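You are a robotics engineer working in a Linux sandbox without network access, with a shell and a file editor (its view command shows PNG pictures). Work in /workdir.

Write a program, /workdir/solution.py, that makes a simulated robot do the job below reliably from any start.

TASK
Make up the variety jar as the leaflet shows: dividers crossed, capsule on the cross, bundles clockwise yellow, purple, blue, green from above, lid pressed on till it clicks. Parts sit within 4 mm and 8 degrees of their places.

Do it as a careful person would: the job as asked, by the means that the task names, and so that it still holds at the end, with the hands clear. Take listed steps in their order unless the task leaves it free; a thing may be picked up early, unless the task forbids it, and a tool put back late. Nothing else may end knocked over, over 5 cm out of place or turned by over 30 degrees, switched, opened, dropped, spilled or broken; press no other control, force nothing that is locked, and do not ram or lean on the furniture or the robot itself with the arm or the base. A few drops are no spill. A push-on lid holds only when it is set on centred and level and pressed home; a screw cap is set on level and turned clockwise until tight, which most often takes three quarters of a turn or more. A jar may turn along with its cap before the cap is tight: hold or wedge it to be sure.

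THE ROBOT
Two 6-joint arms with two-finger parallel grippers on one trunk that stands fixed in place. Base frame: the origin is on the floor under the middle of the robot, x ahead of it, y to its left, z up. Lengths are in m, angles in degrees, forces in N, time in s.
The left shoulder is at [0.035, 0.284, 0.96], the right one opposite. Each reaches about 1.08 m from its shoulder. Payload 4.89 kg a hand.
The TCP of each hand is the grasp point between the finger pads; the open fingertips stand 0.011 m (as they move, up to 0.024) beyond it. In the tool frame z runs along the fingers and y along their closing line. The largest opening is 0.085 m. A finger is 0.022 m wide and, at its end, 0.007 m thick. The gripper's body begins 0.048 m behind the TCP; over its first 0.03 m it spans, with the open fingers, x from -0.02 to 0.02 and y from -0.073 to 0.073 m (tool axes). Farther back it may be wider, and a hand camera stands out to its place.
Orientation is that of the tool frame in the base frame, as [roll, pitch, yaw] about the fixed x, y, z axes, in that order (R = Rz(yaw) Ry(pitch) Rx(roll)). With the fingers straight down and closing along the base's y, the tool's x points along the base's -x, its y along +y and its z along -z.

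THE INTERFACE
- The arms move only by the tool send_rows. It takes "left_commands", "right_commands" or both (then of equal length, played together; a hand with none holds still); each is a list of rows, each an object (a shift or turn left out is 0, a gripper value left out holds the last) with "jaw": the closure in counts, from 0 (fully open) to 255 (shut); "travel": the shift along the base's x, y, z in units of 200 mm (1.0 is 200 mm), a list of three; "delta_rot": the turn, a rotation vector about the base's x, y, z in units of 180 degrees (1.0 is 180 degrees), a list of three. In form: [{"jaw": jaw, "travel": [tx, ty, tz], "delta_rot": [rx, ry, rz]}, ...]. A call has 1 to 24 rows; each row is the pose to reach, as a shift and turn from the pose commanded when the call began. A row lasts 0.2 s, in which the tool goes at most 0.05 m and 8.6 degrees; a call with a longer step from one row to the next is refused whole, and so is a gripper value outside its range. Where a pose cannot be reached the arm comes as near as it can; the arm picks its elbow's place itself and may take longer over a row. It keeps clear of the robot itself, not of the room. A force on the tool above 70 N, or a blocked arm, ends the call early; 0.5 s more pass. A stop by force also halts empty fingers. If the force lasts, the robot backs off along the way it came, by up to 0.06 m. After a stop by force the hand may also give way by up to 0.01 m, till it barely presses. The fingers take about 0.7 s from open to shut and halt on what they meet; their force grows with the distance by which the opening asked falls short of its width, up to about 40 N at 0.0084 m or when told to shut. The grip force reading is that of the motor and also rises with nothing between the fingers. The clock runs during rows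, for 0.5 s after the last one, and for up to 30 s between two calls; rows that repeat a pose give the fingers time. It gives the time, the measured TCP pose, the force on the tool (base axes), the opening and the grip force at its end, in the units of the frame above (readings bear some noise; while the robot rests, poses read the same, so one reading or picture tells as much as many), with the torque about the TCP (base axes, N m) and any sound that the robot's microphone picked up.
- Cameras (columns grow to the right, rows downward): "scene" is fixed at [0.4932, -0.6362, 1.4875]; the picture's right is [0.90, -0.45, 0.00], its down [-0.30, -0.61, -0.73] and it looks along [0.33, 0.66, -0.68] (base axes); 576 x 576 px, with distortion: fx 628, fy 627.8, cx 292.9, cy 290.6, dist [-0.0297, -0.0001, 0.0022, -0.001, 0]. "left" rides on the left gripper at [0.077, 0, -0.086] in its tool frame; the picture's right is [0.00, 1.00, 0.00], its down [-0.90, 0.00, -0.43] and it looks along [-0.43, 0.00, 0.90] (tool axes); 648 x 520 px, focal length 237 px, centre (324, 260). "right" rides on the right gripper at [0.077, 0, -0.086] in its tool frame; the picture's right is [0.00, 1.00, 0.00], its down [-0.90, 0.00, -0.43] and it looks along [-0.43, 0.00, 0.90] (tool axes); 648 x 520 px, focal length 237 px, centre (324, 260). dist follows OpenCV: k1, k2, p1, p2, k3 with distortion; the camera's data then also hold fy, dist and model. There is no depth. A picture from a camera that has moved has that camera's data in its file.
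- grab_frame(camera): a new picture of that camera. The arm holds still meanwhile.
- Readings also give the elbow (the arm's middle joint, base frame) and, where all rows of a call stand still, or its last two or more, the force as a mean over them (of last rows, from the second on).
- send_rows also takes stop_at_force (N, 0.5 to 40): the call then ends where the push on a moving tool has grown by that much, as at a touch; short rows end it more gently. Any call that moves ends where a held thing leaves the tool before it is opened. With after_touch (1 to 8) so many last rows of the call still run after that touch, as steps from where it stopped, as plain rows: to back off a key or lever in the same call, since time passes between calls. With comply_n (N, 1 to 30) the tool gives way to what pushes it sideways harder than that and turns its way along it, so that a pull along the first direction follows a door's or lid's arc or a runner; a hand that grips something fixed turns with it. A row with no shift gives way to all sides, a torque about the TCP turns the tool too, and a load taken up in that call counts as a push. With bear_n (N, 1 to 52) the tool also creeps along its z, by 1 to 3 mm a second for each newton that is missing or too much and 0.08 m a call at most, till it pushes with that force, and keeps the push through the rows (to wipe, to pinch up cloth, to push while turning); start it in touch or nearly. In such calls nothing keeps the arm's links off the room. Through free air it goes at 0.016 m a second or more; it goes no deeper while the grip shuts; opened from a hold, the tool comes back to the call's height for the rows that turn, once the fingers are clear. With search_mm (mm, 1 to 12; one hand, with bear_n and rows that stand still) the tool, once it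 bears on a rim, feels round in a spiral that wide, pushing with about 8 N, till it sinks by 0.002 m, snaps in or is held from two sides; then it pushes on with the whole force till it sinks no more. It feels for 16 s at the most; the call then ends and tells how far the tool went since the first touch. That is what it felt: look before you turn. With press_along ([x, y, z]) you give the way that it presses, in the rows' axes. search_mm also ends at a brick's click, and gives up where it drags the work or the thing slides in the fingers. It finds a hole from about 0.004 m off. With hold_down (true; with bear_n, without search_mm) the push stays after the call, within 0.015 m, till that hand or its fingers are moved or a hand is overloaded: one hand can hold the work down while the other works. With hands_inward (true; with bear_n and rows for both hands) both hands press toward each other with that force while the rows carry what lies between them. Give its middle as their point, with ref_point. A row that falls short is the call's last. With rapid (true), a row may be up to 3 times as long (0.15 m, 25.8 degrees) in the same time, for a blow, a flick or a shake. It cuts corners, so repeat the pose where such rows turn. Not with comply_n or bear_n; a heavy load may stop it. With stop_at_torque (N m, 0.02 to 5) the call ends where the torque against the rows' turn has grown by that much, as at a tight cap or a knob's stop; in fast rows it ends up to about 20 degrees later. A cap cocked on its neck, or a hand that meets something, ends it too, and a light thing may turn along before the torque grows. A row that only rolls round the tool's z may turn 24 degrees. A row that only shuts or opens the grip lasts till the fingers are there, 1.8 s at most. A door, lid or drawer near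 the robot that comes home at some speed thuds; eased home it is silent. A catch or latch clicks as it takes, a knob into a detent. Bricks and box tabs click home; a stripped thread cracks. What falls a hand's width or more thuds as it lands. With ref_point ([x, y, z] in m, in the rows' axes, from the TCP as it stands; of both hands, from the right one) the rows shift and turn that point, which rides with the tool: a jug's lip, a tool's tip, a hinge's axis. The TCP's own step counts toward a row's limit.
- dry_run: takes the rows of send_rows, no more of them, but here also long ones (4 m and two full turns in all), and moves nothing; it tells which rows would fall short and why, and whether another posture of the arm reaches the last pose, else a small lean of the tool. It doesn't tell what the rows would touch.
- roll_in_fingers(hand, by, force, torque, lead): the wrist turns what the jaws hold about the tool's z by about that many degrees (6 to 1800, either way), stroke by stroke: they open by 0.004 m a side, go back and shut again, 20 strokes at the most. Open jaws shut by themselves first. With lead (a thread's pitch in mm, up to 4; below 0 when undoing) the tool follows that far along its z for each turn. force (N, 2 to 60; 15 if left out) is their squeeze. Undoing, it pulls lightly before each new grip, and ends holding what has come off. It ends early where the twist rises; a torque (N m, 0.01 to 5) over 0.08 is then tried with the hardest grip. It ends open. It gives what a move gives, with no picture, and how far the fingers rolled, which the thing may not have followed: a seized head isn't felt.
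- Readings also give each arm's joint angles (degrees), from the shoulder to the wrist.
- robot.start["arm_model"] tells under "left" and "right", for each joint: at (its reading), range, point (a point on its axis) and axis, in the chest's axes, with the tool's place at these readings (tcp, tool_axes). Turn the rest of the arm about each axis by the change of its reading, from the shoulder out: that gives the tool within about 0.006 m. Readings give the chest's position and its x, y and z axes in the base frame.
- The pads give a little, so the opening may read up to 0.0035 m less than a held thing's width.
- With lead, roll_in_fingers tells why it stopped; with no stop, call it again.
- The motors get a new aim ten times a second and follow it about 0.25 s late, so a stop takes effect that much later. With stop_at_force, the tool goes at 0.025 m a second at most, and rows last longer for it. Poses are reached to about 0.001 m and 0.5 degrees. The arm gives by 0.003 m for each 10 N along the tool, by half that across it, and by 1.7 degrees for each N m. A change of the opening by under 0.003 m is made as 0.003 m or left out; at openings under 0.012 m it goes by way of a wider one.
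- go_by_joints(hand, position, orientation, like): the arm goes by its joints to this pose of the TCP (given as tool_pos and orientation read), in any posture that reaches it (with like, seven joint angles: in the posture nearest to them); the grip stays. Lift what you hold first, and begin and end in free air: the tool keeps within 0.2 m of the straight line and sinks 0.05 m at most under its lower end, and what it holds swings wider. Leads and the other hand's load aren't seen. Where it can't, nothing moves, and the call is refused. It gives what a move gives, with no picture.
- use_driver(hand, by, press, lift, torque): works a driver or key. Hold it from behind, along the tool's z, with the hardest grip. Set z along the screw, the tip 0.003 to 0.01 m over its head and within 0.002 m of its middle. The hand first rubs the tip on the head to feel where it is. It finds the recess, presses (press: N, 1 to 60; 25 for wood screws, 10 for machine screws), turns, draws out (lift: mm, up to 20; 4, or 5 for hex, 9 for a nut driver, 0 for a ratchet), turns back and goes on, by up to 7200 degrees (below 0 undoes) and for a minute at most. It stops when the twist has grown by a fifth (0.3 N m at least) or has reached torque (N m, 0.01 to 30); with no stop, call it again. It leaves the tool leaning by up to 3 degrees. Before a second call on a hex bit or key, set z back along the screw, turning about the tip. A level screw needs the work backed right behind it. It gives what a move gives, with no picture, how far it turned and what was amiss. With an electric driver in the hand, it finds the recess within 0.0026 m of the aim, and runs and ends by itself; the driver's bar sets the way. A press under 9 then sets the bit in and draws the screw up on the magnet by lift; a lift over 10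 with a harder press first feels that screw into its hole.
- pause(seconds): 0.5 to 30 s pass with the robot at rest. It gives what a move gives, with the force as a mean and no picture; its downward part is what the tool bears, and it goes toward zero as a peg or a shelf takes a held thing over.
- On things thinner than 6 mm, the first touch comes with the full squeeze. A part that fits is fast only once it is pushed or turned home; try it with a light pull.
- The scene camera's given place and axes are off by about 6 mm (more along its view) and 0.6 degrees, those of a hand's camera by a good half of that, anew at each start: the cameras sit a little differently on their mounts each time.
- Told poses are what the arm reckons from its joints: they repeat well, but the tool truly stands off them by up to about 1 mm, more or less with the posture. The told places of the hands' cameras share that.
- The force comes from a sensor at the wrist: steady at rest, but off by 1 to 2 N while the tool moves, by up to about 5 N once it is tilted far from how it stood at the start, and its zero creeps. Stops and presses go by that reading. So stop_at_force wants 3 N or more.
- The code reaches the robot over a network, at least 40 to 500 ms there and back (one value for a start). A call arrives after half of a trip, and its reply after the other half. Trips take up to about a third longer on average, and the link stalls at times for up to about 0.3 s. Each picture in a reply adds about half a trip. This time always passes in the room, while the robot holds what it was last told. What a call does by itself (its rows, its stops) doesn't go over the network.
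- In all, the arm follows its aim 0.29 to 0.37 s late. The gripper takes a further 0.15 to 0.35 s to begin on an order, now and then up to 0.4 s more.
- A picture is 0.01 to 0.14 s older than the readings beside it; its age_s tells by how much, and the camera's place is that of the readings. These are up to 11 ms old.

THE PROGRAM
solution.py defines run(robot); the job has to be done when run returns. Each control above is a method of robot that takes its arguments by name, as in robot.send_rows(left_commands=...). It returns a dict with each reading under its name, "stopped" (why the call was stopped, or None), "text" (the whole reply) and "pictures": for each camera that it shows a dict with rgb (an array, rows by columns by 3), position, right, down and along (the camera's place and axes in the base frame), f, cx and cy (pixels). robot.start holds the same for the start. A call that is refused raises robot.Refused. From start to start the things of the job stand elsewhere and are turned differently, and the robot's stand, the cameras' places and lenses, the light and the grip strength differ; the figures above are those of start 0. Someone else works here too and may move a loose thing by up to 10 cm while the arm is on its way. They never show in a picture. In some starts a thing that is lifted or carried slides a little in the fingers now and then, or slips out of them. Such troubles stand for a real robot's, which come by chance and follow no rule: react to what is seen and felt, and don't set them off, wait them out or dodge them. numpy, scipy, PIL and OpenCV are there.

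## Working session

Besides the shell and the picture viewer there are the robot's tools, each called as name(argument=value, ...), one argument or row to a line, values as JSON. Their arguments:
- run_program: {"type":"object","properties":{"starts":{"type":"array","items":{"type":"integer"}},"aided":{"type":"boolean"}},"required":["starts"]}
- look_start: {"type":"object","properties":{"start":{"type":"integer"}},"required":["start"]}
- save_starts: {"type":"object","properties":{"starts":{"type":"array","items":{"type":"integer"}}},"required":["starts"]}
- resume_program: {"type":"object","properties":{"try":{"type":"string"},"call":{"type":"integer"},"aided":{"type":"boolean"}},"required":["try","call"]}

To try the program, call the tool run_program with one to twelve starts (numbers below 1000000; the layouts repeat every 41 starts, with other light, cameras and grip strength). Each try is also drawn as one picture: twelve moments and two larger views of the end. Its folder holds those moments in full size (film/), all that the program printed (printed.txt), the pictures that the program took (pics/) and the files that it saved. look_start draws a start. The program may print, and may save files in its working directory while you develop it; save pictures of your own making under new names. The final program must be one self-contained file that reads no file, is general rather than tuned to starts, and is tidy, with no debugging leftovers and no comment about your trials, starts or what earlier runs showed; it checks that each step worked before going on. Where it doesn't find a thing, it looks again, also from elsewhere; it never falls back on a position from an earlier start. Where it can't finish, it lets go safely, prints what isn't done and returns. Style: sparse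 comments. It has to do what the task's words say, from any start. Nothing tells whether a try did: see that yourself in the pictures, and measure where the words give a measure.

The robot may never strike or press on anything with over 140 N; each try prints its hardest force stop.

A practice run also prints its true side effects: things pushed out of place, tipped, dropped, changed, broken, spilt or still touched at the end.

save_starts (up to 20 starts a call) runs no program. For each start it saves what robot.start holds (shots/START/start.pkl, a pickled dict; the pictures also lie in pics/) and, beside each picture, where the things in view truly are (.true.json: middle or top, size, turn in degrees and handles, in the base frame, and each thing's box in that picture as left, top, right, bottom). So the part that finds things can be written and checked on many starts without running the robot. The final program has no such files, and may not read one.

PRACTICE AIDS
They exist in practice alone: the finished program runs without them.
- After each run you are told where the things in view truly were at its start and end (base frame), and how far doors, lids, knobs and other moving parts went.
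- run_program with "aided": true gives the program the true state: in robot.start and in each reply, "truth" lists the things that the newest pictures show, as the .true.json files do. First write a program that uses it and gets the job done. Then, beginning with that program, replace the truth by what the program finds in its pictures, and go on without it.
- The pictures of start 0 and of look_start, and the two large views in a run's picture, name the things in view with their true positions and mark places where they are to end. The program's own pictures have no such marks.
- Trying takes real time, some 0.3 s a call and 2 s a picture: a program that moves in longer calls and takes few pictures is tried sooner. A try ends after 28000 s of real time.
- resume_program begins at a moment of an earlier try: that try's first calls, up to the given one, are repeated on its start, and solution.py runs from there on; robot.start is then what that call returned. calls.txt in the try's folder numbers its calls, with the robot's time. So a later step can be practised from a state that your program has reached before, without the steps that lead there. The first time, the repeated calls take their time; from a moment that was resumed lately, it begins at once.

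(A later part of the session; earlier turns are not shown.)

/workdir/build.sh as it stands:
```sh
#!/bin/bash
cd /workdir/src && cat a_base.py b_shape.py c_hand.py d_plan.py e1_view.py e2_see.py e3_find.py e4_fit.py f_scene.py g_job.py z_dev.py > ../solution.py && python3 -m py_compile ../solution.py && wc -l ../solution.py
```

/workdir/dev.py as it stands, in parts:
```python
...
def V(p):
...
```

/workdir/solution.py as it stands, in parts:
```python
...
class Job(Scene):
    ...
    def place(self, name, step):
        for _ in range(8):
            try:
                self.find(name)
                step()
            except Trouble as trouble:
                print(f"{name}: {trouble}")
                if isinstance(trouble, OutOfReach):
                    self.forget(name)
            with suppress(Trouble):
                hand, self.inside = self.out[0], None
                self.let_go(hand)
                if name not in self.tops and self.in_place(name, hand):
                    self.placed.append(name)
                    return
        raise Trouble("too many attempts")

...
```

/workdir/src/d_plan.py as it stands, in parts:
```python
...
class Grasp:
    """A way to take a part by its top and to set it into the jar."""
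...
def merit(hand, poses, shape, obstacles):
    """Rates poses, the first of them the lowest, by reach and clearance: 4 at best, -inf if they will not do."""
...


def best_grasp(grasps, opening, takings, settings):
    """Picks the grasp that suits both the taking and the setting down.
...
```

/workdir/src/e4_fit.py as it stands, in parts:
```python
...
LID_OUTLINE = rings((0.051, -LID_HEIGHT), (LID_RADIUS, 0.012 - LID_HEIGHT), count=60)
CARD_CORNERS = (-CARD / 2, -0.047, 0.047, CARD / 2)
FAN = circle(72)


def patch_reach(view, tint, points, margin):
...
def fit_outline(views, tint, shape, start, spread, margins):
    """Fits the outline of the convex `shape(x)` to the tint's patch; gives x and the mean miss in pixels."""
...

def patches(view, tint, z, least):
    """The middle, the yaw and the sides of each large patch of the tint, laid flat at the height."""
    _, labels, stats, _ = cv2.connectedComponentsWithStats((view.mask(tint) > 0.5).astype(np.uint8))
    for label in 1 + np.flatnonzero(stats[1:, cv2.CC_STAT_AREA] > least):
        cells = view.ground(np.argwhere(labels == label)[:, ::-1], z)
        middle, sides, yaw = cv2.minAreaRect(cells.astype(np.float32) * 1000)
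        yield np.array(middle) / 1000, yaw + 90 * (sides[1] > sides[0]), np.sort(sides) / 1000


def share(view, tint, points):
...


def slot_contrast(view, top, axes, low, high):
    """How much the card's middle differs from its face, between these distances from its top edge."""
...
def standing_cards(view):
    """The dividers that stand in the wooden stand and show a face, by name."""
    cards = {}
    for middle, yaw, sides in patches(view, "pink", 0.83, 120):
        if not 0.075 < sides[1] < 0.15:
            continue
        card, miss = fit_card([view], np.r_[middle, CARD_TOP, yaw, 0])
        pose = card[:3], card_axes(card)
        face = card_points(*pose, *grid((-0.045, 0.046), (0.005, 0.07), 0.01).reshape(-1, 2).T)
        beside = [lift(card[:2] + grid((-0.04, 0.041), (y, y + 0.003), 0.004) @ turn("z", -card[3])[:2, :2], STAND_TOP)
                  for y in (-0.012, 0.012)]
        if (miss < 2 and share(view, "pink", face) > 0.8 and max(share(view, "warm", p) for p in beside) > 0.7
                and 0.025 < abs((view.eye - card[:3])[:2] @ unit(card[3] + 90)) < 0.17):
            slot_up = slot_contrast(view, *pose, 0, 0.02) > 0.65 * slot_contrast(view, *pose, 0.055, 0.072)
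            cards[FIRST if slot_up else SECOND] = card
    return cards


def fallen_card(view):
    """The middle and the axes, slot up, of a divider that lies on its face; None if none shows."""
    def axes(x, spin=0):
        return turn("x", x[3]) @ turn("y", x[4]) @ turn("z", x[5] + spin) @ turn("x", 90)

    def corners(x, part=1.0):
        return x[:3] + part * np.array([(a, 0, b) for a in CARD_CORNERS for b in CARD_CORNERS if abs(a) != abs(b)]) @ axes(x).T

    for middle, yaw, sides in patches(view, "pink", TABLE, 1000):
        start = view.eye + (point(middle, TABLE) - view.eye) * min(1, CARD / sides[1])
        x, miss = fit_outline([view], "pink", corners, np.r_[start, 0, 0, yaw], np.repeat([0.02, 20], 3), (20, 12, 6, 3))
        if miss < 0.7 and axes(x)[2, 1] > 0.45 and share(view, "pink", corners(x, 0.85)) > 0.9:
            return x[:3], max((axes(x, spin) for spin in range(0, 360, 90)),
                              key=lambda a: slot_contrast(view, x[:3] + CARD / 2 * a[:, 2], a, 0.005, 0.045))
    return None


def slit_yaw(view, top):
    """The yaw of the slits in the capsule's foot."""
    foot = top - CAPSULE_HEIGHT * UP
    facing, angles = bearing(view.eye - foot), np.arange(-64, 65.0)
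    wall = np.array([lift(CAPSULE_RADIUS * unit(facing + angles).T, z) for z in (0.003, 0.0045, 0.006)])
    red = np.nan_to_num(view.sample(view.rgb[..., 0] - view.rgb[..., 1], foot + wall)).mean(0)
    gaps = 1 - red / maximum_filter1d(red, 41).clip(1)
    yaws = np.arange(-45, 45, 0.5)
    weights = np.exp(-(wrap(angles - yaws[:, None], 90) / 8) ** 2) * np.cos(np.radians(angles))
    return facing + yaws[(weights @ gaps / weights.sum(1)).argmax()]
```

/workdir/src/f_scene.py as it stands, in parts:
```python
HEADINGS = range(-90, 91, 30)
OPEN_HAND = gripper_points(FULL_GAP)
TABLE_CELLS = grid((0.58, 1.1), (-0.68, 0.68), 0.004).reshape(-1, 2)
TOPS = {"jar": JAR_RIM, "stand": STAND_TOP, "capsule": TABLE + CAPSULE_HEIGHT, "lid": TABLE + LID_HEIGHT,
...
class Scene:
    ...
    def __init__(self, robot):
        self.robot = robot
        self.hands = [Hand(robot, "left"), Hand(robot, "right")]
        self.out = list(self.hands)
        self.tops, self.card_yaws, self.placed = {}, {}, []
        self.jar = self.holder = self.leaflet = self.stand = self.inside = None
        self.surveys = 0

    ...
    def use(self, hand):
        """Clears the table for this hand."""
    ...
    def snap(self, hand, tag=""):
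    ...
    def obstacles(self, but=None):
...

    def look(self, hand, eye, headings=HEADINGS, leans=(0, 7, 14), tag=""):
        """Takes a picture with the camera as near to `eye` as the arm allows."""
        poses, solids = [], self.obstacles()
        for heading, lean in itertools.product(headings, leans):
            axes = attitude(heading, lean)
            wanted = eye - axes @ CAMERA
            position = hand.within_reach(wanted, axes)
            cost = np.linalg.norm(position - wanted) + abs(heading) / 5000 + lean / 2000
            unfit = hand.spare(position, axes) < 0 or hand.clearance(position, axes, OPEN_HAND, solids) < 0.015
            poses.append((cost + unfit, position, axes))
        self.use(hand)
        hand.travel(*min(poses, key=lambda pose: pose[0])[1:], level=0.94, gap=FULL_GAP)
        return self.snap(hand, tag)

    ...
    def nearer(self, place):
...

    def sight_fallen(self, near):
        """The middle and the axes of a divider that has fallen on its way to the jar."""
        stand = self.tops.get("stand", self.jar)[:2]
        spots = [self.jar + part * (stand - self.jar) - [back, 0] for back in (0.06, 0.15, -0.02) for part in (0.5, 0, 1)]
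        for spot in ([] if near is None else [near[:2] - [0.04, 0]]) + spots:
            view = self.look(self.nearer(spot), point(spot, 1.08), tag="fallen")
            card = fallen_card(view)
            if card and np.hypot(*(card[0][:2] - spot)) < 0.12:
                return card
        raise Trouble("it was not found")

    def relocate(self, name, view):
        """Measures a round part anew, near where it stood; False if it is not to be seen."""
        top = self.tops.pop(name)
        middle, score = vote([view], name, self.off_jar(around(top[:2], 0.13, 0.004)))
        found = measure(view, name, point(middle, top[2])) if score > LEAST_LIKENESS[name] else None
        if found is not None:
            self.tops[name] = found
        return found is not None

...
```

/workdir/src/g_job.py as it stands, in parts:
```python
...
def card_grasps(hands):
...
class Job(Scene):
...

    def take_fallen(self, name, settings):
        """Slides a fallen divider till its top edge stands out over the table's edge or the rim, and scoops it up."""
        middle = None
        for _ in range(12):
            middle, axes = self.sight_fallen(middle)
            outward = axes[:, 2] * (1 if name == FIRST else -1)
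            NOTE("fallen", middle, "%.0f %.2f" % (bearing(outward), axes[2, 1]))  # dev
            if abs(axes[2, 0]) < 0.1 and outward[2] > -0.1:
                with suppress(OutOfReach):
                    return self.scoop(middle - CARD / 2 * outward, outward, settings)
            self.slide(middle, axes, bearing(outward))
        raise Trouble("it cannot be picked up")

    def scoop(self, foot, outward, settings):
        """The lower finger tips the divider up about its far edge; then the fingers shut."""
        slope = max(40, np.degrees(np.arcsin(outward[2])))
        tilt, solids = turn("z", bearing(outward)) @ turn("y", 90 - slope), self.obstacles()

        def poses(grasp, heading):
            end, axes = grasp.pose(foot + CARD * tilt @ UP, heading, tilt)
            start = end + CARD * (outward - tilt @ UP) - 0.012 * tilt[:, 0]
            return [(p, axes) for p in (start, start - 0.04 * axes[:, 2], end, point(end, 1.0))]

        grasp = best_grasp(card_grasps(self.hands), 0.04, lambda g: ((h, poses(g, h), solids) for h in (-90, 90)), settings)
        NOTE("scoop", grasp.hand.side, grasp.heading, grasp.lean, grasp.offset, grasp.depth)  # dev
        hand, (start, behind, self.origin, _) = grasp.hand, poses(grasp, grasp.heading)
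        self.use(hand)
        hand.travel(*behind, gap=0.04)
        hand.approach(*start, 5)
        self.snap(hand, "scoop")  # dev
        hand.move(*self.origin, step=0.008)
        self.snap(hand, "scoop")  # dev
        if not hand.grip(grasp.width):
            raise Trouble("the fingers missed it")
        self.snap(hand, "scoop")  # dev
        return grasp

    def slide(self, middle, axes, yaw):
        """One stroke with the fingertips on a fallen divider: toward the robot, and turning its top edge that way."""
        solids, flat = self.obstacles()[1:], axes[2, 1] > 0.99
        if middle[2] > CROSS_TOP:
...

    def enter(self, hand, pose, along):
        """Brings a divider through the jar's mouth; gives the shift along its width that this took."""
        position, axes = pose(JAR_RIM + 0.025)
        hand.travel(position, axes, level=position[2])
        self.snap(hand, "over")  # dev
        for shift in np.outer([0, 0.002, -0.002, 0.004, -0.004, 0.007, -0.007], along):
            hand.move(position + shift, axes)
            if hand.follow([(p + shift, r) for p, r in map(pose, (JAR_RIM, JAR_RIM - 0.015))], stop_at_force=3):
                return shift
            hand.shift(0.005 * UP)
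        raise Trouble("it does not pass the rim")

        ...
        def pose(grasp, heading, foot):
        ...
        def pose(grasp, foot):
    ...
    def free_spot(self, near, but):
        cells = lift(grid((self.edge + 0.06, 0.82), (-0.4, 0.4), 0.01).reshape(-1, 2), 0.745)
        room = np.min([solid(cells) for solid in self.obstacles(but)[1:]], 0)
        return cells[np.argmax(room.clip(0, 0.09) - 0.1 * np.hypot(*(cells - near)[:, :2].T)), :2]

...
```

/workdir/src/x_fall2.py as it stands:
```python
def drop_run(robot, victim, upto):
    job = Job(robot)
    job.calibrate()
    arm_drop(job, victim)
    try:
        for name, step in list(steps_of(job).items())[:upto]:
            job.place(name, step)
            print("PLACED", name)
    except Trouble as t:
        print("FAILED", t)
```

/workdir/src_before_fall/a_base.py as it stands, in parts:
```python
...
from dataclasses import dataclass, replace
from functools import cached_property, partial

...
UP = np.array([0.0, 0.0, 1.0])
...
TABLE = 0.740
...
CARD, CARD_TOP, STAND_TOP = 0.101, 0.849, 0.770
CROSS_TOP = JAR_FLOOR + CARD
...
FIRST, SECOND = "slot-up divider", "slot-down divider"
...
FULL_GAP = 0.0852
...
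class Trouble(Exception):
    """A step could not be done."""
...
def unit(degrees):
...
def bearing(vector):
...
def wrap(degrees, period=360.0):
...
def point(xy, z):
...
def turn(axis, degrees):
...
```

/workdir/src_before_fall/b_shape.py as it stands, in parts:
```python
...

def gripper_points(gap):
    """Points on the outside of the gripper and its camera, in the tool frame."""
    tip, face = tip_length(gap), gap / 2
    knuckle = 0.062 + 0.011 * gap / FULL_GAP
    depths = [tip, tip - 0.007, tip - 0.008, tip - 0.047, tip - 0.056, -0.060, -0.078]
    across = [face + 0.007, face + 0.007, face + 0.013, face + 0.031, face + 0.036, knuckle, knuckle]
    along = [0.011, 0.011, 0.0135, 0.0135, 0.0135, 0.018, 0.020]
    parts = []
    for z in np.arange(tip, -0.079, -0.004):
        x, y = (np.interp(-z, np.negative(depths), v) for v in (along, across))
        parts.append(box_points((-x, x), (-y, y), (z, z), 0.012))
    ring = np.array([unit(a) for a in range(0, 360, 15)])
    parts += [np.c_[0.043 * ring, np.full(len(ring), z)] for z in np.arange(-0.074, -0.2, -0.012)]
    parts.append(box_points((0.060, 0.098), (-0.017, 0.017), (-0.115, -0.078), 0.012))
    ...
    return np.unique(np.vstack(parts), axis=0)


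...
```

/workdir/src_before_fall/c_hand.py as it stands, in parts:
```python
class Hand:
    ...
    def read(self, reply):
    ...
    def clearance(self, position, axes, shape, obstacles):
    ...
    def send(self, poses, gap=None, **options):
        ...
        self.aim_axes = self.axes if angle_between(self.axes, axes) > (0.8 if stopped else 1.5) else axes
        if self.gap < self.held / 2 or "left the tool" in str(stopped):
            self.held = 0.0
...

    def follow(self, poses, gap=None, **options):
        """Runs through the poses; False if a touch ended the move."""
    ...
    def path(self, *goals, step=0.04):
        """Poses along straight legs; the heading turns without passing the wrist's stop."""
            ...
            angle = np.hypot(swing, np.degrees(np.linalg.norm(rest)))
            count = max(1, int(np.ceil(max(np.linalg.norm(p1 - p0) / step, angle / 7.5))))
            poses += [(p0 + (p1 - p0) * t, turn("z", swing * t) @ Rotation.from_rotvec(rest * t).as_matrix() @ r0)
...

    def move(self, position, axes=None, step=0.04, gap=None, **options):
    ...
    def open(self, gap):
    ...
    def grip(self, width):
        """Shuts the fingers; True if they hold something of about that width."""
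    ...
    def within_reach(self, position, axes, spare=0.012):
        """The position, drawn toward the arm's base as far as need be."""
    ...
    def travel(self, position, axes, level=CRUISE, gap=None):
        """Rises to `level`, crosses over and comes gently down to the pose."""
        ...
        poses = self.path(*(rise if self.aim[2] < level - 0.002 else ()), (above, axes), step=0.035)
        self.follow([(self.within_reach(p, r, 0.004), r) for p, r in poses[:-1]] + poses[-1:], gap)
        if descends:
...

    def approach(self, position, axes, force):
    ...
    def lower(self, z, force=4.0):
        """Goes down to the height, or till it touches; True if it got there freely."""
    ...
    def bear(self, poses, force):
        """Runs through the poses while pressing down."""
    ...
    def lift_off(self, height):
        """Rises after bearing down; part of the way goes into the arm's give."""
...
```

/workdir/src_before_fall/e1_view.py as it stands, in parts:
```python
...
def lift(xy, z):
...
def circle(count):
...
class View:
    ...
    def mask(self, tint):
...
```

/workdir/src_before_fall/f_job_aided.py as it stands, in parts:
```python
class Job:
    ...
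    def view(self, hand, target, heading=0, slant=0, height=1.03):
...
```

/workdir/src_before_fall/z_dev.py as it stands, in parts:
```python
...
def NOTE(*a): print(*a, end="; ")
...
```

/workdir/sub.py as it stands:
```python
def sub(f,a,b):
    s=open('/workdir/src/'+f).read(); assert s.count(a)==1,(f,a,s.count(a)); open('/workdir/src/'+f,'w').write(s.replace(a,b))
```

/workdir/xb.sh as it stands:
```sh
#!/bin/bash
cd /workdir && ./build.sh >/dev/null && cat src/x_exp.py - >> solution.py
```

```bash
cd /workdir && python3 - <<'EOF'
from sub import sub
import re
s=open('src/g_job.py').read()
a=s.index('    def take_fallen'); b=s.index('    def enter(')
s=s[:a]+'''    def take_fallen(self, name, settings):
        """Slides a fallen divider till its top edge stands out over the table's edge or the rim, and scoops it up."""
        for _ in range(10):
            middle, axes = self.sight_fallen()
            outward = axes[:, 2] * (1 if name == FIRST else -1)
            NOTE("%.0f %.0f %.0f b%.0f t%.0f" % (*middle * 1000, bearing(outward), np.degrees(np.arccos(axes[2, 1]))))  # dev
            if abs(axes[2, 0]) < 0.1 and outward[2] > -0.1:
                with suppress(OutOfReach):
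                    return self.scoop(middle - CARD / 2 * outward, outward, settings)
            if axes[2, 1] > 0.99:
                self.slide(middle, bearing(outward))
            else:
                self.nudge(middle, axes)
        raise Trouble("it cannot be picked up")

    def scoop(self, foot, outward, settings):
        """On the table, the lower finger tips the divider up about its far edge before the fingers shut."""
        slope = max(4 if foot[2] > CROSS_TOP else 40, np.degrees(np.arcsin(outward[2])))
        tilt, solids = turn("z", bearing(outward)) @ turn("y", 90 - slope), self.obstacles()

        def poses(grasp, heading):
            end, axes = grasp.pose(foot + CARD * tilt @ UP, heading, tilt)
            start = end + CARD * (outward - tilt @ UP) - 0.012 * tilt[:, 0]
            return [(p, axes) for p in (start, start - 0.04 * axes[:, 2], end, point(end, 1.0))]

        grasp = best_grasp(card_grasps(self.hands), 0.04, lambda g: ((h, poses(g, h), solids) for h in (-90, 90)), settings)
        NOTE("scoop", grasp.hand.side, grasp.heading, grasp.lean, grasp.offset, grasp.depth)  # dev
        hand, (start, behind, self.origin, _) = grasp.hand, poses(grasp, grasp.heading)
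        self.use(hand)
        hand.travel(*behind, gap=0.04)
        hand.approach(*start, 5)
        hand.move(*self.origin, step=0.008)
        self.snap(hand, "scoop")  # dev
        if not hand.grip(grasp.width):
            raise Trouble("the fingers missed it")
        return grasp

    def touch_down(self, strokes, gap):
        """Sets the fingertips down for the best of the strokes; gives the hand and its poses.

        Each stroke is a score and the fingertips' spots with their headings.
        """
        shape, solids, options = gripper_points(gap), self.obstacles(), []
        for (score, stroke), hand, lean in itertools.product(strokes, self.hands, (0, 10, 20)):
            poses = [Grasp(hand, 0, lean, 0, 0, gap).pose(*spot) for spot in stroke]
            room = min(merit(hand, [(p + 0.008 * UP, r)], shape, solids) for p, r in poses)
            options.append((score + room - lean / 10 - abs(stroke[0][1] + stroke[1][1]) / 400, hand, poses))
        score, hand, ((position, axes), end) = max(options, key=lambda option: option[0])
        if score == -np.inf:
            raise Trouble("it lies out of reach")
        self.use(hand)
        hand.travel(position + 0.02 * UP, axes, gap=gap)
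        hand.lower(position[2] - 0.008, 3)
        return hand, (point(end[0], hand.aim[2]), end[1])

    def slide(self, middle, yaw):
        """Presses on a flat divider, draws it toward the robot and turns its top edge that way."""
        if middle[2] > CROSS_TOP:
            goal = point(self.jar - [0.027, 0], middle[2])
        else:
            goals = [np.array([self.edge + 0.02, y, middle[2]]) for y in middle[1] + np.arange(-0.1, 0.11, 0.02)]
            goal = max(goals, key=lambda goal: self.room(np.linspace(middle, goal)).mean() - 0.02 * abs(goal - middle)[1])
        swing = np.clip(wrap(180 - yaw), -90, 90)
        headings = wrap(yaw + np.arange(45, 360, 90))
        hand, end = self.touch_down([(0, ((middle, h), (goal, h + swing))) for h in headings], FULL_GAP)
        hand.bear(3 * [(hand.aim, hand.aim_axes)] + hand.path(end, step=0.015)[:21], 8)
        hand.lift_off(0.02)

    def nudge(self, middle, axes):
        """Pushes a leaning divider by its edge off what it leans on."""
        strokes = []
        for ray in circle(24):
            rim = middle + axes[:, [0, 2]] @ ray * CARD / 2 / abs(ray).max()
            way = point(unit(bearing(middle - rim)), 0)
            score = 60 * self.room(np.array([middle + 0.05 * way]))[0] + 40 * rim[2]
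            strokes += [(score, ((rim - 0.02 * way, h), (rim + 0.05 * way, h))) for h in HEADINGS]
        hand, end = self.touch_down(strokes, 0.0)
        NOTE("nudge %.0f" % bearing(end[0] - hand.aim))  # dev
        hand.move(*end, step=0.02, stop_at_force=6)
        hand.lift_off(0.02)

'''+s[b:]
open('src/g_job.py','w').write(s)
sub('g_job.py','''        room = np.min([solid(cells) for solid in self.obstacles(but)[1:]], 0)
        return cells[np.argmax(room.clip(0, 0.09) - 0.1''','''        return cells[np.argmax(self.room(cells, but) - 0.1''')
sub('f_scene.py','''    def look(self, hand, eye''','''    def room(self, spots, but=None):
        """How far the table is free round each spot, up to a hand's width."""
        return np.min([solid(lift(spots[:, :2], TABLE)) for solid in self.obstacles(but)[1:]], 0).clip(None, 0.09)

    def look(self, hand, eye''')
s=open('src/f_scene.py').read()
a=s.index('    def sight_fallen'); b=s.index('    def relocate(')
s=s[:a]+'''    def sight_fallen(self):
        """The middle and the axes of a divider that has fallen on its way to the jar."""
        way = self.tops.get("stand", self.jar)[:2] - self.jar
        spots = [self.jar + part * way - [back, 0] for back in (0.02, 0.11, -0.06) for part in (0.6, 0, 1.2)]
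        for spot in self.fallen + spots:
            for _ in range(2):
                card = fallen_card(self.look(self.nearer(spot), point(spot - [0.04, 0], 1.08), tag="fallen"))
                if card is None:
                    break
                self.fallen = [card[0][:2]]
                if np.linalg.norm(card[0][:2] - spot) < 0.06:
                    return card
                spot = card[0][:2]
        raise Trouble("it was not found")

'''+s[b:]
open('src/f_scene.py','w').write(s)
sub('f_scene.py','self.tops, self.card_yaws, self.placed = {}, {}, []','self.tops, self.card_yaws, self.placed, self.fallen = {}, {}, [], []')
sub('c_hand.py','''        if self.gap < self.held / 2 or "left the tool" in str(stopped):''','''        if self.held and (self.gap < self.held / 2 or "left the tool" in str(stopped)):''')
sub('c_hand.py','''        self.follow([(self.within_reach(p, r, 0.004), r) for p, r in poses[:-1]] + poses[-1:], gap)''','''        poses = [(self.within_reach(p, r, 0.004), r) for p, r in poses[:-1]] + poses[-1:]
        self.follow(self.path(*poses, step=0.045), gap)''')
sub('c_hand.py','angle / 7.5))))','angle / 7.5) - 0.02)))')
sub('e4_fit.py','''def patches(view, tint, z, least):
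    """The middle, the yaw and the sides of each large patch of the tint, laid flat at the height."""
    _, labels, stats, _ = cv2.connectedComponentsWithStats((view.mask(tint) > 0.5).astype(np.uint8))
    for label in 1 + np.flatnonzero(stats[1:, cv2.CC_STAT_AREA] > least):''','''def patches(view, mask, z):
    """The middle, the yaw and the sides of each large patch of the mask, laid flat at the height."""
    _, labels, stats, _ = cv2.connectedComponentsWithStats(mask.astype(np.uint8))
    for label in 1 + np.flatnonzero(stats[1:, cv2.CC_STAT_AREA] > 120):''')
sub('e4_fit.py','patches(view, "pink", 0.83, 120)','patches(view, view.mask("pink") > 0.5, 0.83)')
s=open('src/e4_fit.py').read()
a=s.index('    for middle, yaw, sides in patches(view, "pink", TABLE, 1000)'); b=s.index('def slit_yaw')
s=s[:a]+'''    faces = cv2.morphologyEx((view.mask("pink") > 0.5).astype(np.uint8), cv2.MORPH_CLOSE, np.ones((5, 5)))
    faces = cv2.morphologyEx(faces, cv2.MORPH_OPEN, cv2.getStructuringElement(cv2.MORPH_ELLIPSE, (35, 35)))
    fits = []
    for (middle, yaw, sides), tilt in itertools.product(patches(view, faces, TABLE), 25 * circle(5)):
        start = view.eye + (point(middle, TABLE) - view.eye) * min(1, CARD / sides[1])
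        x, miss = fit_outline([view], "pink", corners, np.r_[start, tilt, yaw], np.repeat([0.02, 20], 3), (12, 6, 3))
        if miss < 0.6 and axes(x)[2, 1] > 0.45 and corners(x)[:, 2].min() > TABLE - 0.012:
            if share(view, "pink", corners(x, 0.85)) > 0.85:
                fits.append((miss, x))
    if not fits:
        return None
    x = min(fits, key=lambda fit: fit[0])[1]
    return x[:3], max((axes(x, spin) for spin in range(0, 360, 90)),
                      key=lambda a: slot_contrast(view, x[:3] + CARD / 2 * a[:, 2], a, 0.005, 0.045))


'''+s[b:]
open('src/e4_fit.py','w').write(s)
EOF
cat > /tmp/f2.py <<'EOF'
import sys,time; sys.path.insert(0,'/workdir')
from dev import *
for d in sys.argv[1:]:
    vs=V(d+'/*fallen*')[:9]; out=[]
    for v in vs:
        c=[t for t in v.truth if 'slotted' in t['name'] and t['tilt']<170]
        t=time.time(); r=fallen_card(v); t=time.time()-t
        if not c: out.append('nt'+('!' if r else '')); continue
        c=c[0]
        out.append('-' if r is None else '%.0f/%.0f/%.0f'%(np.linalg.norm(r[0]-c['centre'])*1000,np.degrees(np.arccos(r[1][2,1])),bearing(r[1][:,2])))
    print(d,c and c['tilt'],*out,'%.1fs'%t)
EOF
python3 /tmp/f2.py 078_start13{0,1,3,4,5,6,7,8,9} 078_start14{0,1}
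```

```text
078_start130 90 - 5/3/9 84/31/13 - - 106/32/112 34/20/6 - - 0.6s
078_start131 64 1/25/76 16/33/75 2/25/75 12/30/76 39/51/75 3/25/75 1/25/75 - - 0.6s
078_start133 40 2/50/70 - - 2/48/69 - 16/44/72 - - - 2.3s
078_start134 90 1/1/-157 9/17/-162 1/1/-178 1.3s
078_start135 110 1/20/167 1/21/167 1/21/167 1/20/167 0/19/167 1/21/167 2/21/167 1/21/167 2/21/167 0.7s
078_start136 90 - 2/0/-156 - 6/5/-146 - - 8/3/-140 - 6/6/-143 0.9s
078_start137 90 1/1/-152 1/1/-152 1/1/-153 1/1/-152 0/1/-152 1/0/-153 0/1/-152 0.8s
078_start138 95 2/21/89 1/21/90 1/20/89 2/20/89 1/20/89 1/20/88 1/19/88 0/19/88 1/18/88 0.6s
078_start139 90 2/1/-149 1/1/-179 - 1/1/-167 - 1/1/-167 - 1/1/-167 - 0.6s
078_start140 108 4/19/178 5/22/178 5/22/178 5/22/178 6/20/178 6/22/178 5/22/178 7/24/178 4/22/178 0.7s
078_start141 0 - - - - - - - - - 0.9s
```

```bash
cd /workdir && python3 - <<'EOF'
from sub import sub
sub('e4_fit.py','''CARD_CORNERS = (-CARD / 2, -0.047, 0.047, CARD / 2)
FAN = circle(72)
''','''FAN = circle(72)
CARD_OUTLINE = np.insert(FAN * (CARD / 2 / abs(FAN).max(1, keepdims=True)).clip(0, 0.07), 1, 0, axis=1)
''')
s=open('src/e4_fit.py').read()
a=s.index('    def corners(x, part=1.0)'); b=s.index('def slit_yaw')
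s=s[:a]+'''    def outline(x, scale=1.0):
        return x[:3] + scale * CARD_OUTLINE @ axes(x).T

    faces = cv2.morphologyEx((view.mask("pink") > 0.5).astype(np.uint8), cv2.MORPH_CLOSE, np.ones((5, 5)))
    faces = cv2.morphologyEx(faces, cv2.MORPH_OPEN, cv2.getStructuringElement(cv2.MORPH_ELLIPSE, (35, 35)))
    best, best_score = None, 0.65
    for (middle, yaw, sides), tilt in itertools.product(patches(view, faces, TABLE), 20 * circle(5)):
        start = view.eye + (point(middle, TABLE) - view.eye) * min(1, CARD / sides[1])
        x, miss = fit_outline([view], "pink", outline, np.r_[start, tilt, yaw], np.repeat([0.02, 20], 3), (12, 6, 3))
        score = share(view, "pink", outline(x, 0.95)) - share(view, "pink", outline(x, 1.05)) - miss / 10
        if score > best_score and axes(x)[2, 1] > 0.45 and outline(x)[:, 2].min() > TABLE - 0.012:
            best, best_score = x, score
    if best is None:
        return None
    return best[:3], max((axes(best, spin) for spin in range(0, 360, 90)),
                         key=lambda a: slot_contrast(view, best[:3] + CARD / 2 * a[:, 2], a, 0.005, 0.045))


'''+s[b:]
open('src/e4_fit.py','w').write(s)
sub('g_job.py','''        for ray in circle(24):
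            rim = middle + axes[:, [0, 2]] @ ray * CARD / 2 / abs(ray).max()
''','''        for rim in middle + CARD_OUTLINE[::3] @ axes.T:
''')
EOF
python3 /tmp/f2.py 078_start13{0,1,3,4,5,6,7,8,9} 078_start14{0,1}
```

```text
078_start130 90 - 3/4/8 - - - - - - - 1.1s
078_start131 64 5/26/76 - 6/26/75 4/28/77 2/35/77 10/25/75 5/26/75 - - 0.9s
078_start133 40 7/51/70 - - - - - - - - 1.8s
078_start134 90 8/1/-157 8/1/-162 9/1/-178 1.0s
078_start135 110 6/20/167 5/20/167 6/21/167 6/20/167 7/19/167 7/19/167 6/21/167 6/20/167 6/21/167 0.4s
078_start136 90 2/2/-157 3/0/-156 - 4/5/-145 - - - - 3/5/-142 1.0s
078_start137 90 3/0/-153 3/1/-152 2/1/-153 3/0/-153 3/0/-153 2/1/-153 3/0/-153 0.7s
078_start138 95 5/21/89 9/20/90 6/20/89 6/20/89 7/20/88 7/19/88 7/19/88 7/19/88 8/18/88 0.7s
078_start139 90 2/2/-148 2/1/-179 2/2/-167 3/1/-167 3/3/-167 3/1/-167 2/3/-167 3/1/-167 3/3/-167 0.8s
078_start140 108 4/19/178 3/23/178 3/22/178 3/22/177 3/21/178 3/23/178 3/22/178 2/24/177 3/22/178 0.7s
078_start141 0 - - - - - - - - - 0.6s
```

```bash
cd /workdir && sed -i 's/clip(0, 0.07), 1, 0/clip(0, 0.0682), 1, 0/' src/e4_fit.py && python3 /tmp/f2.py 078_start13{0,1,3,4,5,6,7,8,9} 078_start14{0,1}; cat src/e1_view.py | grep -n "def sample" -A3
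```

```text
078_start130 90 - - - - - - - - - 0.6s
078_start131 64 5/18/76 - 6/25/75 - 9/25/75 5/25/75 8/25/75 - - 0.6s
078_start133 40 6/50/70 - - - - - - - 4/50/70 2.3s
078_start134 90 8/1/-157 7/1/-162 8/1/-178 0.7s
078_start135 110 9/20/167 9/21/167 9/21/167 9/20/167 8/20/167 9/21/167 10/21/167 8/20/167 10/21/167 0.4s
078_start136 90 6/2/-157 6/0/-156 - - - - - - 11/5/-142 0.9s
078_start137 90 5/1/-152 5/2/-152 5/1/-153 5/1/-152 5/1/-152 6/1/-153 5/1/-152 0.8s
078_start138 95 9/21/89 9/20/90 8/20/89 9/20/89 7/20/89 6/20/88 7/19/88 7/19/88 6/18/88 0.4s
078_start139 90 7/1/-149 5/1/-179 6/2/-167 5/1/-167 6/3/-167 5/1/-167 6/3/-167 5/1/-167 6/3/-167 0.7s
078_start140 108 12/19/179 12/22/178 12/21/178 11/21/178 12/20/178 12/21/178 12/22/178 13/23/178 11/21/178 0.6s
078_start141 0 - - - - - - - - - 1.0s
58:    def sample(self, image, points):
59-        pixels = self.pixels(points)
60-        return map_coordinates(image, [pixels[..., 1], pixels[..., 0]], order=1, cval=np.nan)
61-
```

```bash
cd /workdir && python3 - <<'EOF'
from sub import sub
sub('e4_fit.py','np.insert(FAN * (CARD / 2 / abs(FAN).max(1, keepdims=True)).clip(0, 0.0682), 1, 0, axis=1)','np.insert(FAN / abs(FAN).max(1, keepdims=True) * CARD / 2, 1, 0, axis=1)')
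EOF
python3 /tmp/f2.py 078_start13{0,1,3,4,5,6,7,8,9} 078_start14{0,1}
```

```text
078_start130 90 - - - - - - - - - 1.2s
078_start131 64 2/30/76 - - - - - - - - 1.0s
078_start133 40 - - - - - - - - - 2.3s
078_start134 90 - - - 1.1s
078_start135 110 - - - - - - - - - 0.5s
078_start136 90 - 7/1/-156 - - - - - - 3/9/-142 0.8s
078_start137 90 - 7/1/-152 7/1/-153 - 7/0/-153 6/1/-153 - 1.1s
078_start138 95 - - - - - - - - - 0.8s
078_start139 90 6/3/-148 - - - - - - - - 0.8s
078_start140 108 - - - - - - - - - 0.5s
078_start141 0 - - - - - - - - - 0.9s
```

```bash
cd /workdir && python3 - <<'EOF'
from sub import sub
sub('e4_fit.py','np.insert(FAN / abs(FAN).max(1, keepdims=True) * CARD / 2, 1, 0, axis=1)','np.insert(0.069 * circle(180), 1, 0, axis=1).clip(-CARD / 2, CARD / 2)')
sub('g_job.py','CARD_OUTLINE[::3]','CARD_OUTLINE[::6]')
EOF
python3 /tmp/f2.py 078_start13{0,1,3,4,5,6,7,8,9} 078_start14{0,1}
```

```text
078_start130 90 - 4/2/9 - - - - - - - 1.0s
078_start131 64 11/29/75 - 1/25/75 14/30/76 4/28/76 2/25/75 11/30/73 - - 0.7s
078_start133 40 1/50/70 - 3/49/70 - - - - - 1/49/70 1.6s
078_start134 90 1/1/-157 1/1/-162 1/1/-178 0.8s
078_start135 110 2/20/167 2/21/167 2/21/167 2/20/167 1/19/167 2/21/167 3/21/167 2/21/167 3/21/167 0.6s
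078_start136 90 2/2/-157 2/0/-156 - 6/4/-145 - - 9/3/-139 - 7/5/-142 1.3s
078_start137 90 1/1/-152 1/1/-152 1/1/-153 1/1/-152 1/1/-152 2/0/-153 1/1/-152 0.8s
078_start138 95 3/21/89 2/20/90 2/20/89 3/20/89 0/20/89 1/20/88 1/19/88 1/19/88 0/18/88 0.4s
078_start139 90 2/1/-149 1/1/-179 2/2/-167 1/1/-167 2/3/-167 1/1/-167 2/2/-167 1/1/-167 2/2/-167 0.6s
078_start140 108 5/19/178 6/22/178 6/22/178 6/21/178 7/20/178 7/22/178 6/22/178 8/24/178 5/22/178 0.4s
078_start141 0 - - - - - - - - - 0.9s
```

```bash
cd /workdir && ./xb.sh < <(cat src/x_drop.py src/x_fall2.py; cat <<'EOF'
def run(robot):
    drop_run(robot, FIRST, 1)
EOF
) && sed -i 's/for _ in range(8):$/for _ in range(3):/' solution.py
```

```text
(no output)
```

run_program(
  starts=[131,133,135,136,137,138,139],
  aided=true,
)

```text
start 131: the program ran to its end; ended at 278 s after 127 calls; force stops 0; side effects: none; picture: runs/079_start131/film.png
truly, at the start (base frame, m): slotted divider middle [0.774, 0.302, 0.798], turned -88.0 degrees; slotted divider middle [0.834, 0.305, 0.798], turned -88.0 degrees; drying capsule middle [0.702, -0.038, 0.752], turned -155.0 degrees; small bundle middle [0.75, -0.27, 0.799], turned -98.0 degrees; small bundle middle [0.651, -0.191, 0.799], turned -86.0 degrees; small bundle middle [0.661, -0.28, 0.799], turned -74.0 degrees; small bundle middle [0.74, -0.18, 0.799], turned -62.0 degrees; knobbed copper lid middle [0.668, 0.331, 0.757], turned 90.0 degrees; variety jar middle [0.775, 0.08, 0.817], turned -90.0 degrees; divider stand middle [0.804, 0.304, 0.755], turned -88.0 degrees; bundle tray middle [0.701, -0.23, 0.748], turned -83.0 degrees
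truly, at the end (base frame, m): slotted divider middle [0.861, 0.185, 0.741], turned -16.0 degrees; slotted divider middle [0.836, 0.31, 0.798], turned -85.0 degrees; drying capsule middle [0.702, -0.038, 0.752], turned -155.0 degrees; small bundle middle [0.75, -0.27, 0.799], turned -98.0 degrees; small bundle middle [0.651, -0.191, 0.799], turned -86.0 degrees; small bundle middle [0.661, -0.28, 0.799], turned -74.0 degrees; small bundle middle [0.74, -0.18, 0.799], turned -62.0 degrees; knobbed copper lid middle [0.668, 0.331, 0.757], turned 90.0 degrees; variety jar middle [0.775, 0.08, 0.817], turned -90.0 degrees; leaflet middle [1.07, 0.17, 0.873], turned -88.0 degrees; divider stand middle [0.805, 0.305, 0.755], turned -85.0 degrees; bundle tray middle [0.701, -0.23, 0.748], turned -83.0 degrees
DROP 0.35; slot-up divider: it slipped out of the fingers
767 211 762 b88 t21; nudge -17; 816 198 759 b81 t18; nudge -8; 835 197 758 b83 t18; nudge -22; 861 185 743 b74 t1; slot-up divider: it lies out of reach
862 185 742 b74 t4; slot-up divider: it lies out of reach
FAILED too many attempts

start 133: the program ran to its end; ended at 212 s after 95 calls; force stops 0; side effects: none; picture: runs/079_start133/film.png
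truly, at the start (base frame, m): slotted divider middle [0.839, 0.229, 0.798], turned -88.0 degrees; slotted divider middle [0.899, 0.231, 0.798], turned -88.0 degrees; drying capsule middle [0.669, 0.161, 0.752], turned -50.0 degrees; small bundle middle [0.804, -0.206, 0.799], turned -84.0 degrees; small bundle middle [0.687, -0.155, 0.799], turned -72.0 degrees; small bundle middle [0.72, -0.239, 0.799], turned -60.0 degrees; small bundle middle [0.771, -0.123, 0.799], turned -48.0 degrees; knobbed copper lid middle [0.695, 0.426, 0.757], turned -132.0 degrees; bundle tray middle [0.746, -0.181, 0.748], turned -69.0 degrees; variety jar middle [0.775, 0.08, 0.817], turned -90.0 degrees; divider stand middle [0.869, 0.23, 0.755], turned -88.0 degrees
truly, at the end (base frame, m): slotted divider middle [0.771, 0.081, 0.799], turned -90.0 degrees; slotted divider middle [0.892, 0.233, 0.798], turned -88.0 degrees; drying capsule middle [0.669, 0.161, 0.752], turned -50.0 degrees; small bundle middle [0.804, -0.206, 0.799], turned -84.0 degrees; small bundle middle [0.687, -0.155, 0.799], turned -72.0 degrees; small bundle middle [0.72, -0.239, 0.799], turned -60.0 degrees; small bundle middle [0.771, -0.123, 0.799], turned -48.0 degrees; knobbed copper lid middle [0.695, 0.426, 0.757], turned -132.0 degrees; variety jar middle [0.775, 0.081, 0.817], turned -90.0 degrees; leaflet middle [1.041, 0.164, 0.873], turned -91.0 degrees; divider stand middle [0.867, 0.233, 0.755], turned -88.0 degrees; bundle tray middle [0.746, -0.181, 0.748], turned -69.0 degrees
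DROP 0.47; slot-up divider: it slipped out of the fingers
807 185 781 b70 t48; scoop left 90 0 0 0.015; PLACED slot-up divider

start 135: the program ran to its end; ended at 222 s after 106 calls; force stops 0; side effects: none; picture: runs/079_start135/film.png
truly, at the start (base frame, m): slotted divider middle [0.8, 0.306, 0.798], turned -109.0 degrees; slotted divider middle [0.857, 0.287, 0.798], turned -109.0 degrees; drying capsule middle [0.625, -0.041, 0.752], turned 65.0 degrees; small bundle middle [0.931, -0.342, 0.799], turned -102.0 degrees; small bundle middle [0.837, -0.257, 0.799], turned -90.0 degrees; small bundle middle [0.841, -0.347, 0.799], turned -78.0 degrees; small bundle middle [0.927, -0.252, 0.799], turned -66.0 degrees; knobbed copper lid middle [0.871, 0.468, 0.757], turned 141.0 degrees; divider stand middle [0.829, 0.297, 0.755], turned -109.0 degrees; variety jar middle [0.775, 0.03, 0.817], turned -90.0 degrees; bundle tray middle [0.884, -0.3, 0.748], turned -87.0 degrees
truly, at the end (base frame, m): slotted divider middle [0.771, 0.03, 0.799], turned -90.0 degrees; slotted divider middle [0.852, 0.289, 0.798], turned -109.0 degrees; drying capsule middle [0.625, -0.041, 0.752], turned 65.0 degrees; small bundle middle [0.931, -0.342, 0.799], turned -102.0 degrees; small bundle middle [0.837, -0.257, 0.799], turned -90.0 degrees; small bundle middle [0.841, -0.347, 0.799], turned -78.0 degrees; small bundle middle [0.927, -0.252, 0.799], turned -66.0 degrees; knobbed copper lid middle [0.871, 0.468, 0.757], turned 141.0 degrees; variety jar middle [0.775, 0.03, 0.817], turned -90.0 degrees; leaflet middle [1.05, 0.105, 0.873], turned -97.0 degrees; divider stand middle [0.827, 0.298, 0.755], turned -109.0 degrees;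 bundle tray middle [0.884, -0.3, 0.748], turned -87.0 degrees
DROP 0.39; slot-up divider: it slipped out of the fingers
695 155 741 b-126 t1; 611 157 741 b-164 t0; scoop left 90 0 -0.008 0.015; PLACED slot-up divider

start 136: the program ran to its end; ended at 228 s after 108 calls; force stops 0; side effects: none; picture: runs/079_start136/film.png
truly, at the start (base frame, m): slotted divider middle [0.652, 0.091, 0.798], turned -83.0 degrees; slotted divider middle [0.711, 0.098, 0.798], turned -83.0 degrees; drying capsule middle [0.904, -0.182, 0.752], turned -94.0 degrees; small bundle middle [0.83, -0.452, 0.799], turned -99.0 degrees; small bundle middle [0.732, -0.372, 0.799], turned -87.0 degrees; small bundle middle [0.741, -0.461, 0.799], turned -75.0 degrees; small bundle middle [0.821, -0.363, 0.799], turned -63.0 degrees; knobbed copper lid middle [0.944, 0.347, 0.757], turned -96.0 degrees; divider stand middle [0.681, 0.094, 0.755], turned -83.0 degrees; bundle tray middle [0.781, -0.412, 0.748], turned -84.0 degrees; variety jar middle [0.775, -0.07, 0.817], turned -90.0 degrees
truly, at the end (base frame, m): slotted divider middle [0.771, -0.068, 0.799], turned -90.0 degrees; slotted divider middle [0.704, 0.098, 0.798], turned -83.0 degrees; drying capsule middle [0.904, -0.182, 0.752], turned -94.0 degrees; small bundle middle [0.83, -0.452, 0.799], turned -99.0 degrees; small bundle middle [0.732, -0.372, 0.799], turned -87.0 degrees; small bundle middle [0.741, -0.461, 0.799], turned -75.0 degrees; small bundle middle [0.821, -0.363, 0.799], turned -63.0 degrees; knobbed copper lid middle [0.944, 0.347, 0.757], turned -96.0 degrees; variety jar middle [0.775, -0.068, 0.817], turned -91.0 degrees; divider stand middle [0.678, 0.094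, 0.755], turned -83.0 degrees; leaflet middle [1.104, -0.105, 0.873], turned -103.0 degrees
DROP 0.78; slot-up divider: it slipped out of the fingers
759 -60 891 b-146 t0; 750 -67 891 b-178 t0; scoop left 90 0 0 0.015; PLACED slot-up divider

start 137: the program ran to its end; ended at 240 s after 109 calls; force stops 0; side effects: none; picture: runs/079_start137/film.png
truly, at the start (base frame, m): slotted divider middle [0.825, 0.218, 0.798], turned -114.0 degrees; slotted divider middle [0.88, 0.194, 0.798], turned -114.0 degrees; drying capsule middle [0.735, 0.057, 0.752], turned 149.0 degrees; small bundle middle [0.796, -0.379, 0.799], turned -119.0 degrees; small bundle middle [0.731, -0.27, 0.799], turned -107.0 degrees; small bundle middle [0.709, -0.357, 0.799], turned -95.0 degrees; small bundle middle [0.818, -0.292, 0.799], turned -83.0 degrees; knobbed copper lid middle [0.804, 0.395, 0.757], turned -125.0 degrees
truly, at the end (base frame, m): slotted divider middle [0.821, -0.018, 0.799], turned 90.0 degrees; slotted divider middle [0.874, 0.197, 0.798], turned -114.0 degrees; drying capsule middle [0.735, 0.057, 0.752], turned 149.0 degrees; small bundle middle [0.796, -0.379, 0.799], turned -119.0 degrees; small bundle middle [0.731, -0.27, 0.799], turned -107.0 degrees; small bundle middle [0.709, -0.357, 0.799], turned -95.0 degrees; small bundle middle [0.818, -0.292, 0.799], turned -83.0 degrees; knobbed copper lid middle [0.804, 0.395, 0.757], turned -125.0 degrees; variety jar middle [0.825, -0.018, 0.817], turned -92.0 degrees; divider stand middle [0.85, 0.208, 0.755], turned -114.0 degrees; leaflet middle [1.149, 0.033, 0.873], turned -82.0 degrees; bundle tray middle [0.764, -0.325, 0.748], turned -104.0 degrees
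DROP 0.95; slot-up divider: it slipped out of the fingers
805 -15 891 b-145 t0; 799 -18 890 b-179 t0; scoop left 90 0 0 0.015; PLACED slot-up divider

start 138: the program ran to its end; ended at 366 s after 139 calls; force stops 0; side effects: none; picture: runs/079_start138/film.png
truly, at the start (base frame, m): slotted divider middle [0.861, 0.347, 0.798], turned -107.0 degrees; slotted divider middle [0.918, 0.33, 0.798], turned -107.0 degrees; drying capsule middle [0.79, 0.291, 0.752], turned -118.0 degrees; small bundle middle [0.859, -0.254, 0.799], turned -108.0 degrees; small bundle middle [0.773, -0.159, 0.799], turned -96.0 degrees; small bundle middle [0.769, -0.249, 0.799], turned -84.0 degrees; small bundle middle [0.863, -0.164, 0.799], turned -72.0 degrees; knobbed copper lid middle [0.827, 0.658, 0.757], turned 15.0 degrees
truly, at the end (base frame, m): slotted divider middle [0.771, 0.13, 0.799], turned -90.0 degrees; slotted divider middle [0.911, 0.332, 0.798], turned -106.0 degrees; drying capsule middle [0.816, 0.309, 0.752], turned -144.0 degrees; small bundle middle [0.859, -0.254, 0.799], turned -108.0 degrees; small bundle middle [0.773, -0.159, 0.799], turned -96.0 degrees; small bundle middle [0.769, -0.249, 0.799], turned -84.0 degrees; small bundle middle [0.863, -0.164, 0.799], turned -72.0 degrees; variety jar middle [0.775, 0.13, 0.817], turned -90.0 degrees; leaflet middle [1.087, 0.068, 0.873], turned -88.0 degrees; divider stand middle [0.886, 0.34, 0.755], turned -106.0 degrees; bundle tray middle [0.816, -0.207, 0.748], turned -93.0 degrees
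DROP 0.62; slot-up divider: it slipped out of the fingers
808 353 764 b159 t23; nudge 135; 799 357 762 b160 t19; nudge 151; 787 362 757 b161 t15; nudge 101; 789 377 740 b168 t1; 626 385 741 b-167 t1; 603 383 742 b-175 t1; scoop left 90 0 0 0.015; PLACED slot-up divider

start 139: the program ran to its end; ended at 233 s after 105 calls; force stops 0; side effects: none; picture: runs/079_start139/film.png
truly, at the start (base frame, m): slotted divider middle [0.719, 0.214, 0.798], turned -68.0 degrees; slotted divider middle [0.775, 0.236, 0.798], turned -68.0 degrees; drying capsule middle [0.711, 0.066, 0.752], turned 142.0 degrees; small bundle middle [0.829, -0.332, 0.799], turned -102.0 degrees; small bundle middle [0.735, -0.247, 0.799], turned -90.0 degrees; small bundle middle [0.739, -0.337, 0.799], turned -78.0 degrees; small bundle middle [0.825, -0.243, 0.799], turned -66.0 degrees; knobbed copper lid middle [0.775, 0.549, 0.757], turned -171.0 degrees; divider stand middle [0.747, 0.225, 0.755], turned -68.0 degrees; bundle tray middle [0.782, -0.29, 0.748], turned -87.0 degrees; variety jar middle [0.825, 0.08, 0.817], turned -90.0 degrees
truly, at the end (base frame, m): slotted divider middle [0.82, 0.079, 0.799], turned -90.0 degrees; slotted divider middle [0.767, 0.233, 0.798], turned -68.0 degrees; drying capsule middle [0.711, 0.066, 0.752], turned 142.0 degrees; small bundle middle [0.829, -0.332, 0.799], turned -102.0 degrees; small bundle middle [0.735, -0.247, 0.799], turned -90.0 degrees; small bundle middle [0.739, -0.337, 0.799], turned -78.0 degrees; small bundle middle [0.825, -0.243, 0.799], turned -66.0 degrees; knobbed copper lid middle [0.775, 0.549, 0.757], turned -171.0 degrees; variety jar middle [0.824, 0.079, 0.817], turned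 -93.0 degrees; leaflet middle [1.05, 0.098, 0.873], turned -87.0 degrees; divider stand middle [0.743, 0.223, 0.755], turned -68.0 degrees
DROP 0.85; slot-up divider: it slipped out of the fingers
805 85 891 b-147 t1; 800 81 890 b-178 t1; scoop left 90 0 0 0.015; PLACED slot-up divider
```

```bash
cd /workdir && python3 - <<'EOF'
from sub import sub
s=open('src/g_job.py').read()
a=s.index('    def touch_down'); b=s.index('    def enter(')
s=s[:a]+'''    def touch_down(self, strokes):
        """Sets the fingertips down for the best stroke; gives the hand and its pose at the stroke's end.

        A stroke is a score, the fingers' gap, the fingertips' start and end, and their heading at each.
        """
        solids, options = self.obstacles(), []
        for (score, gap, start, end, *headings), hand, lean in itertools.product(strokes, self.hands, (0, 10, 20)):
            poses = list(map(Grasp(hand, 0, lean, 0, 0, gap).pose, np.linspace(start, end, 4), np.linspace(*headings, 4)))
            room = min(merit(hand, [(p + 0.008 * UP, r)], gripper_points(gap), solids) for p, r in poses)
            options.append((score + room - lean / 10 - abs(sum(headings)) / 400, hand, gap, poses))
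        score, hand, gap, ((position, axes), *_, end) = max(options, key=lambda option: option[0])
        if score == -np.inf:
            raise Trouble("it lies out of reach")
        self.use(hand)
        hand.travel(position + 0.02 * UP, axes, gap=gap)
        hand.lower(position[2] - 0.008, 3)
        return hand, (point(end[0], hand.aim[2]), end[1])

    def slide(self, middle, yaw):
        """Presses on a flat divider, draws it toward the robot and, if there is room, turns its top edge that way."""
        if middle[2] > CROSS_TOP:
            goal = point(self.jar - [0.027, 0], middle[2])
        else:
            goals = [np.array([self.edge + 0.02, y, middle[2]]) for y in middle[1] + np.arange(-0.1, 0.11, 0.02)]
            goal = max(goals, key=lambda goal: self.room(np.linspace(middle, goal)).mean() - 0.02 * abs(goal - middle)[1])
        swing = np.clip(wrap(180 - yaw), -90, 90)
        hand, end = self.touch_down([(5, FULL_GAP, middle, goal, h, h + swing) for h in wrap(yaw + np.arange(45, 360, 90))]
                                    + [(0, 0.0, middle, (middle + goal) / 2, h, h) for h in HEADINGS])
        hand.bear(3 * [(hand.aim, hand.aim_axes)] + hand.path(end, step=0.015)[:21], 8)
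        hand.lift_off(0.02)

    def nudge(self, middle, axes):
        """Pushes a leaning divider by its edge off what it leans on, toward the robot if it can."""
        strokes = []
        for rim in middle + CARD_OUTLINE[::8] @ axes.T:
            way = point(unit(bearing(middle - rim)), 0)
            score = 60 * self.room(np.array([middle + 0.05 * way]))[0] + 40 * rim[2] - 1.5 * way[0]
            strokes += [(score, 0.0, rim - 0.02 * way, rim + 0.05 * way, h, h) for h in HEADINGS]
        hand, end = self.touch_down(strokes)
        NOTE("nudge %.0f" % bearing(end[0] - hand.aim))  # dev
        hand.move(*end, step=0.02, stop_at_force=6)
        hand.lift_off(0.02)

'''+s[b:]
open('src/g_job.py','w').write(s)
sub('b_shape.py','def gripper_points(gap):','@cache\ndef gripper_points(gap):')
sub('a_base.py','import cached_property,','import cache, cached_property,')
sub('f_scene.py','OPEN_HAND = gripper_points(FULL_GAP)\n','')
sub('f_scene.py','hand.clearance(position, axes, OPEN_HAND, solids)','hand.clearance(position, axes, gripper_points(FULL_GAP), solids)')
EOF
for f in runs/0[0-6]*/printed.txt runs/07[0-2]*/printed.txt; do d=$(dirname $f); if grep -q "slipped" $f; then echo "$(basename $d): $(grep -o '[a-z-]*\( divider\)\?: it slipped' $f | sed 's/: it slipped//' | tr '\n' ',') $(grep -o 'Stopped.*' $f | cut -c1-70)"; fi; done
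```

```text
021_start1: slot-up divider,slot-up divider, Stopped (gave up). Not done: lid
024_start9: slot-down divider, Stopped (gave up). Not done: slot-down divider, capsule, purple, blue,
027_start7: lid, 
027_start9: slot-down divider, 
033_start19: slot-down divider, 
033_start56: lid, 
037_start45: lid, 
057_start58: capsule, 
057_start60: slot-up divider, Stopped (too many attempts). Not done: slot-down divider, capsule, pur
070_start24: slot-down divider, 
070_start27: slot-up divider,slot-up divider, 
```

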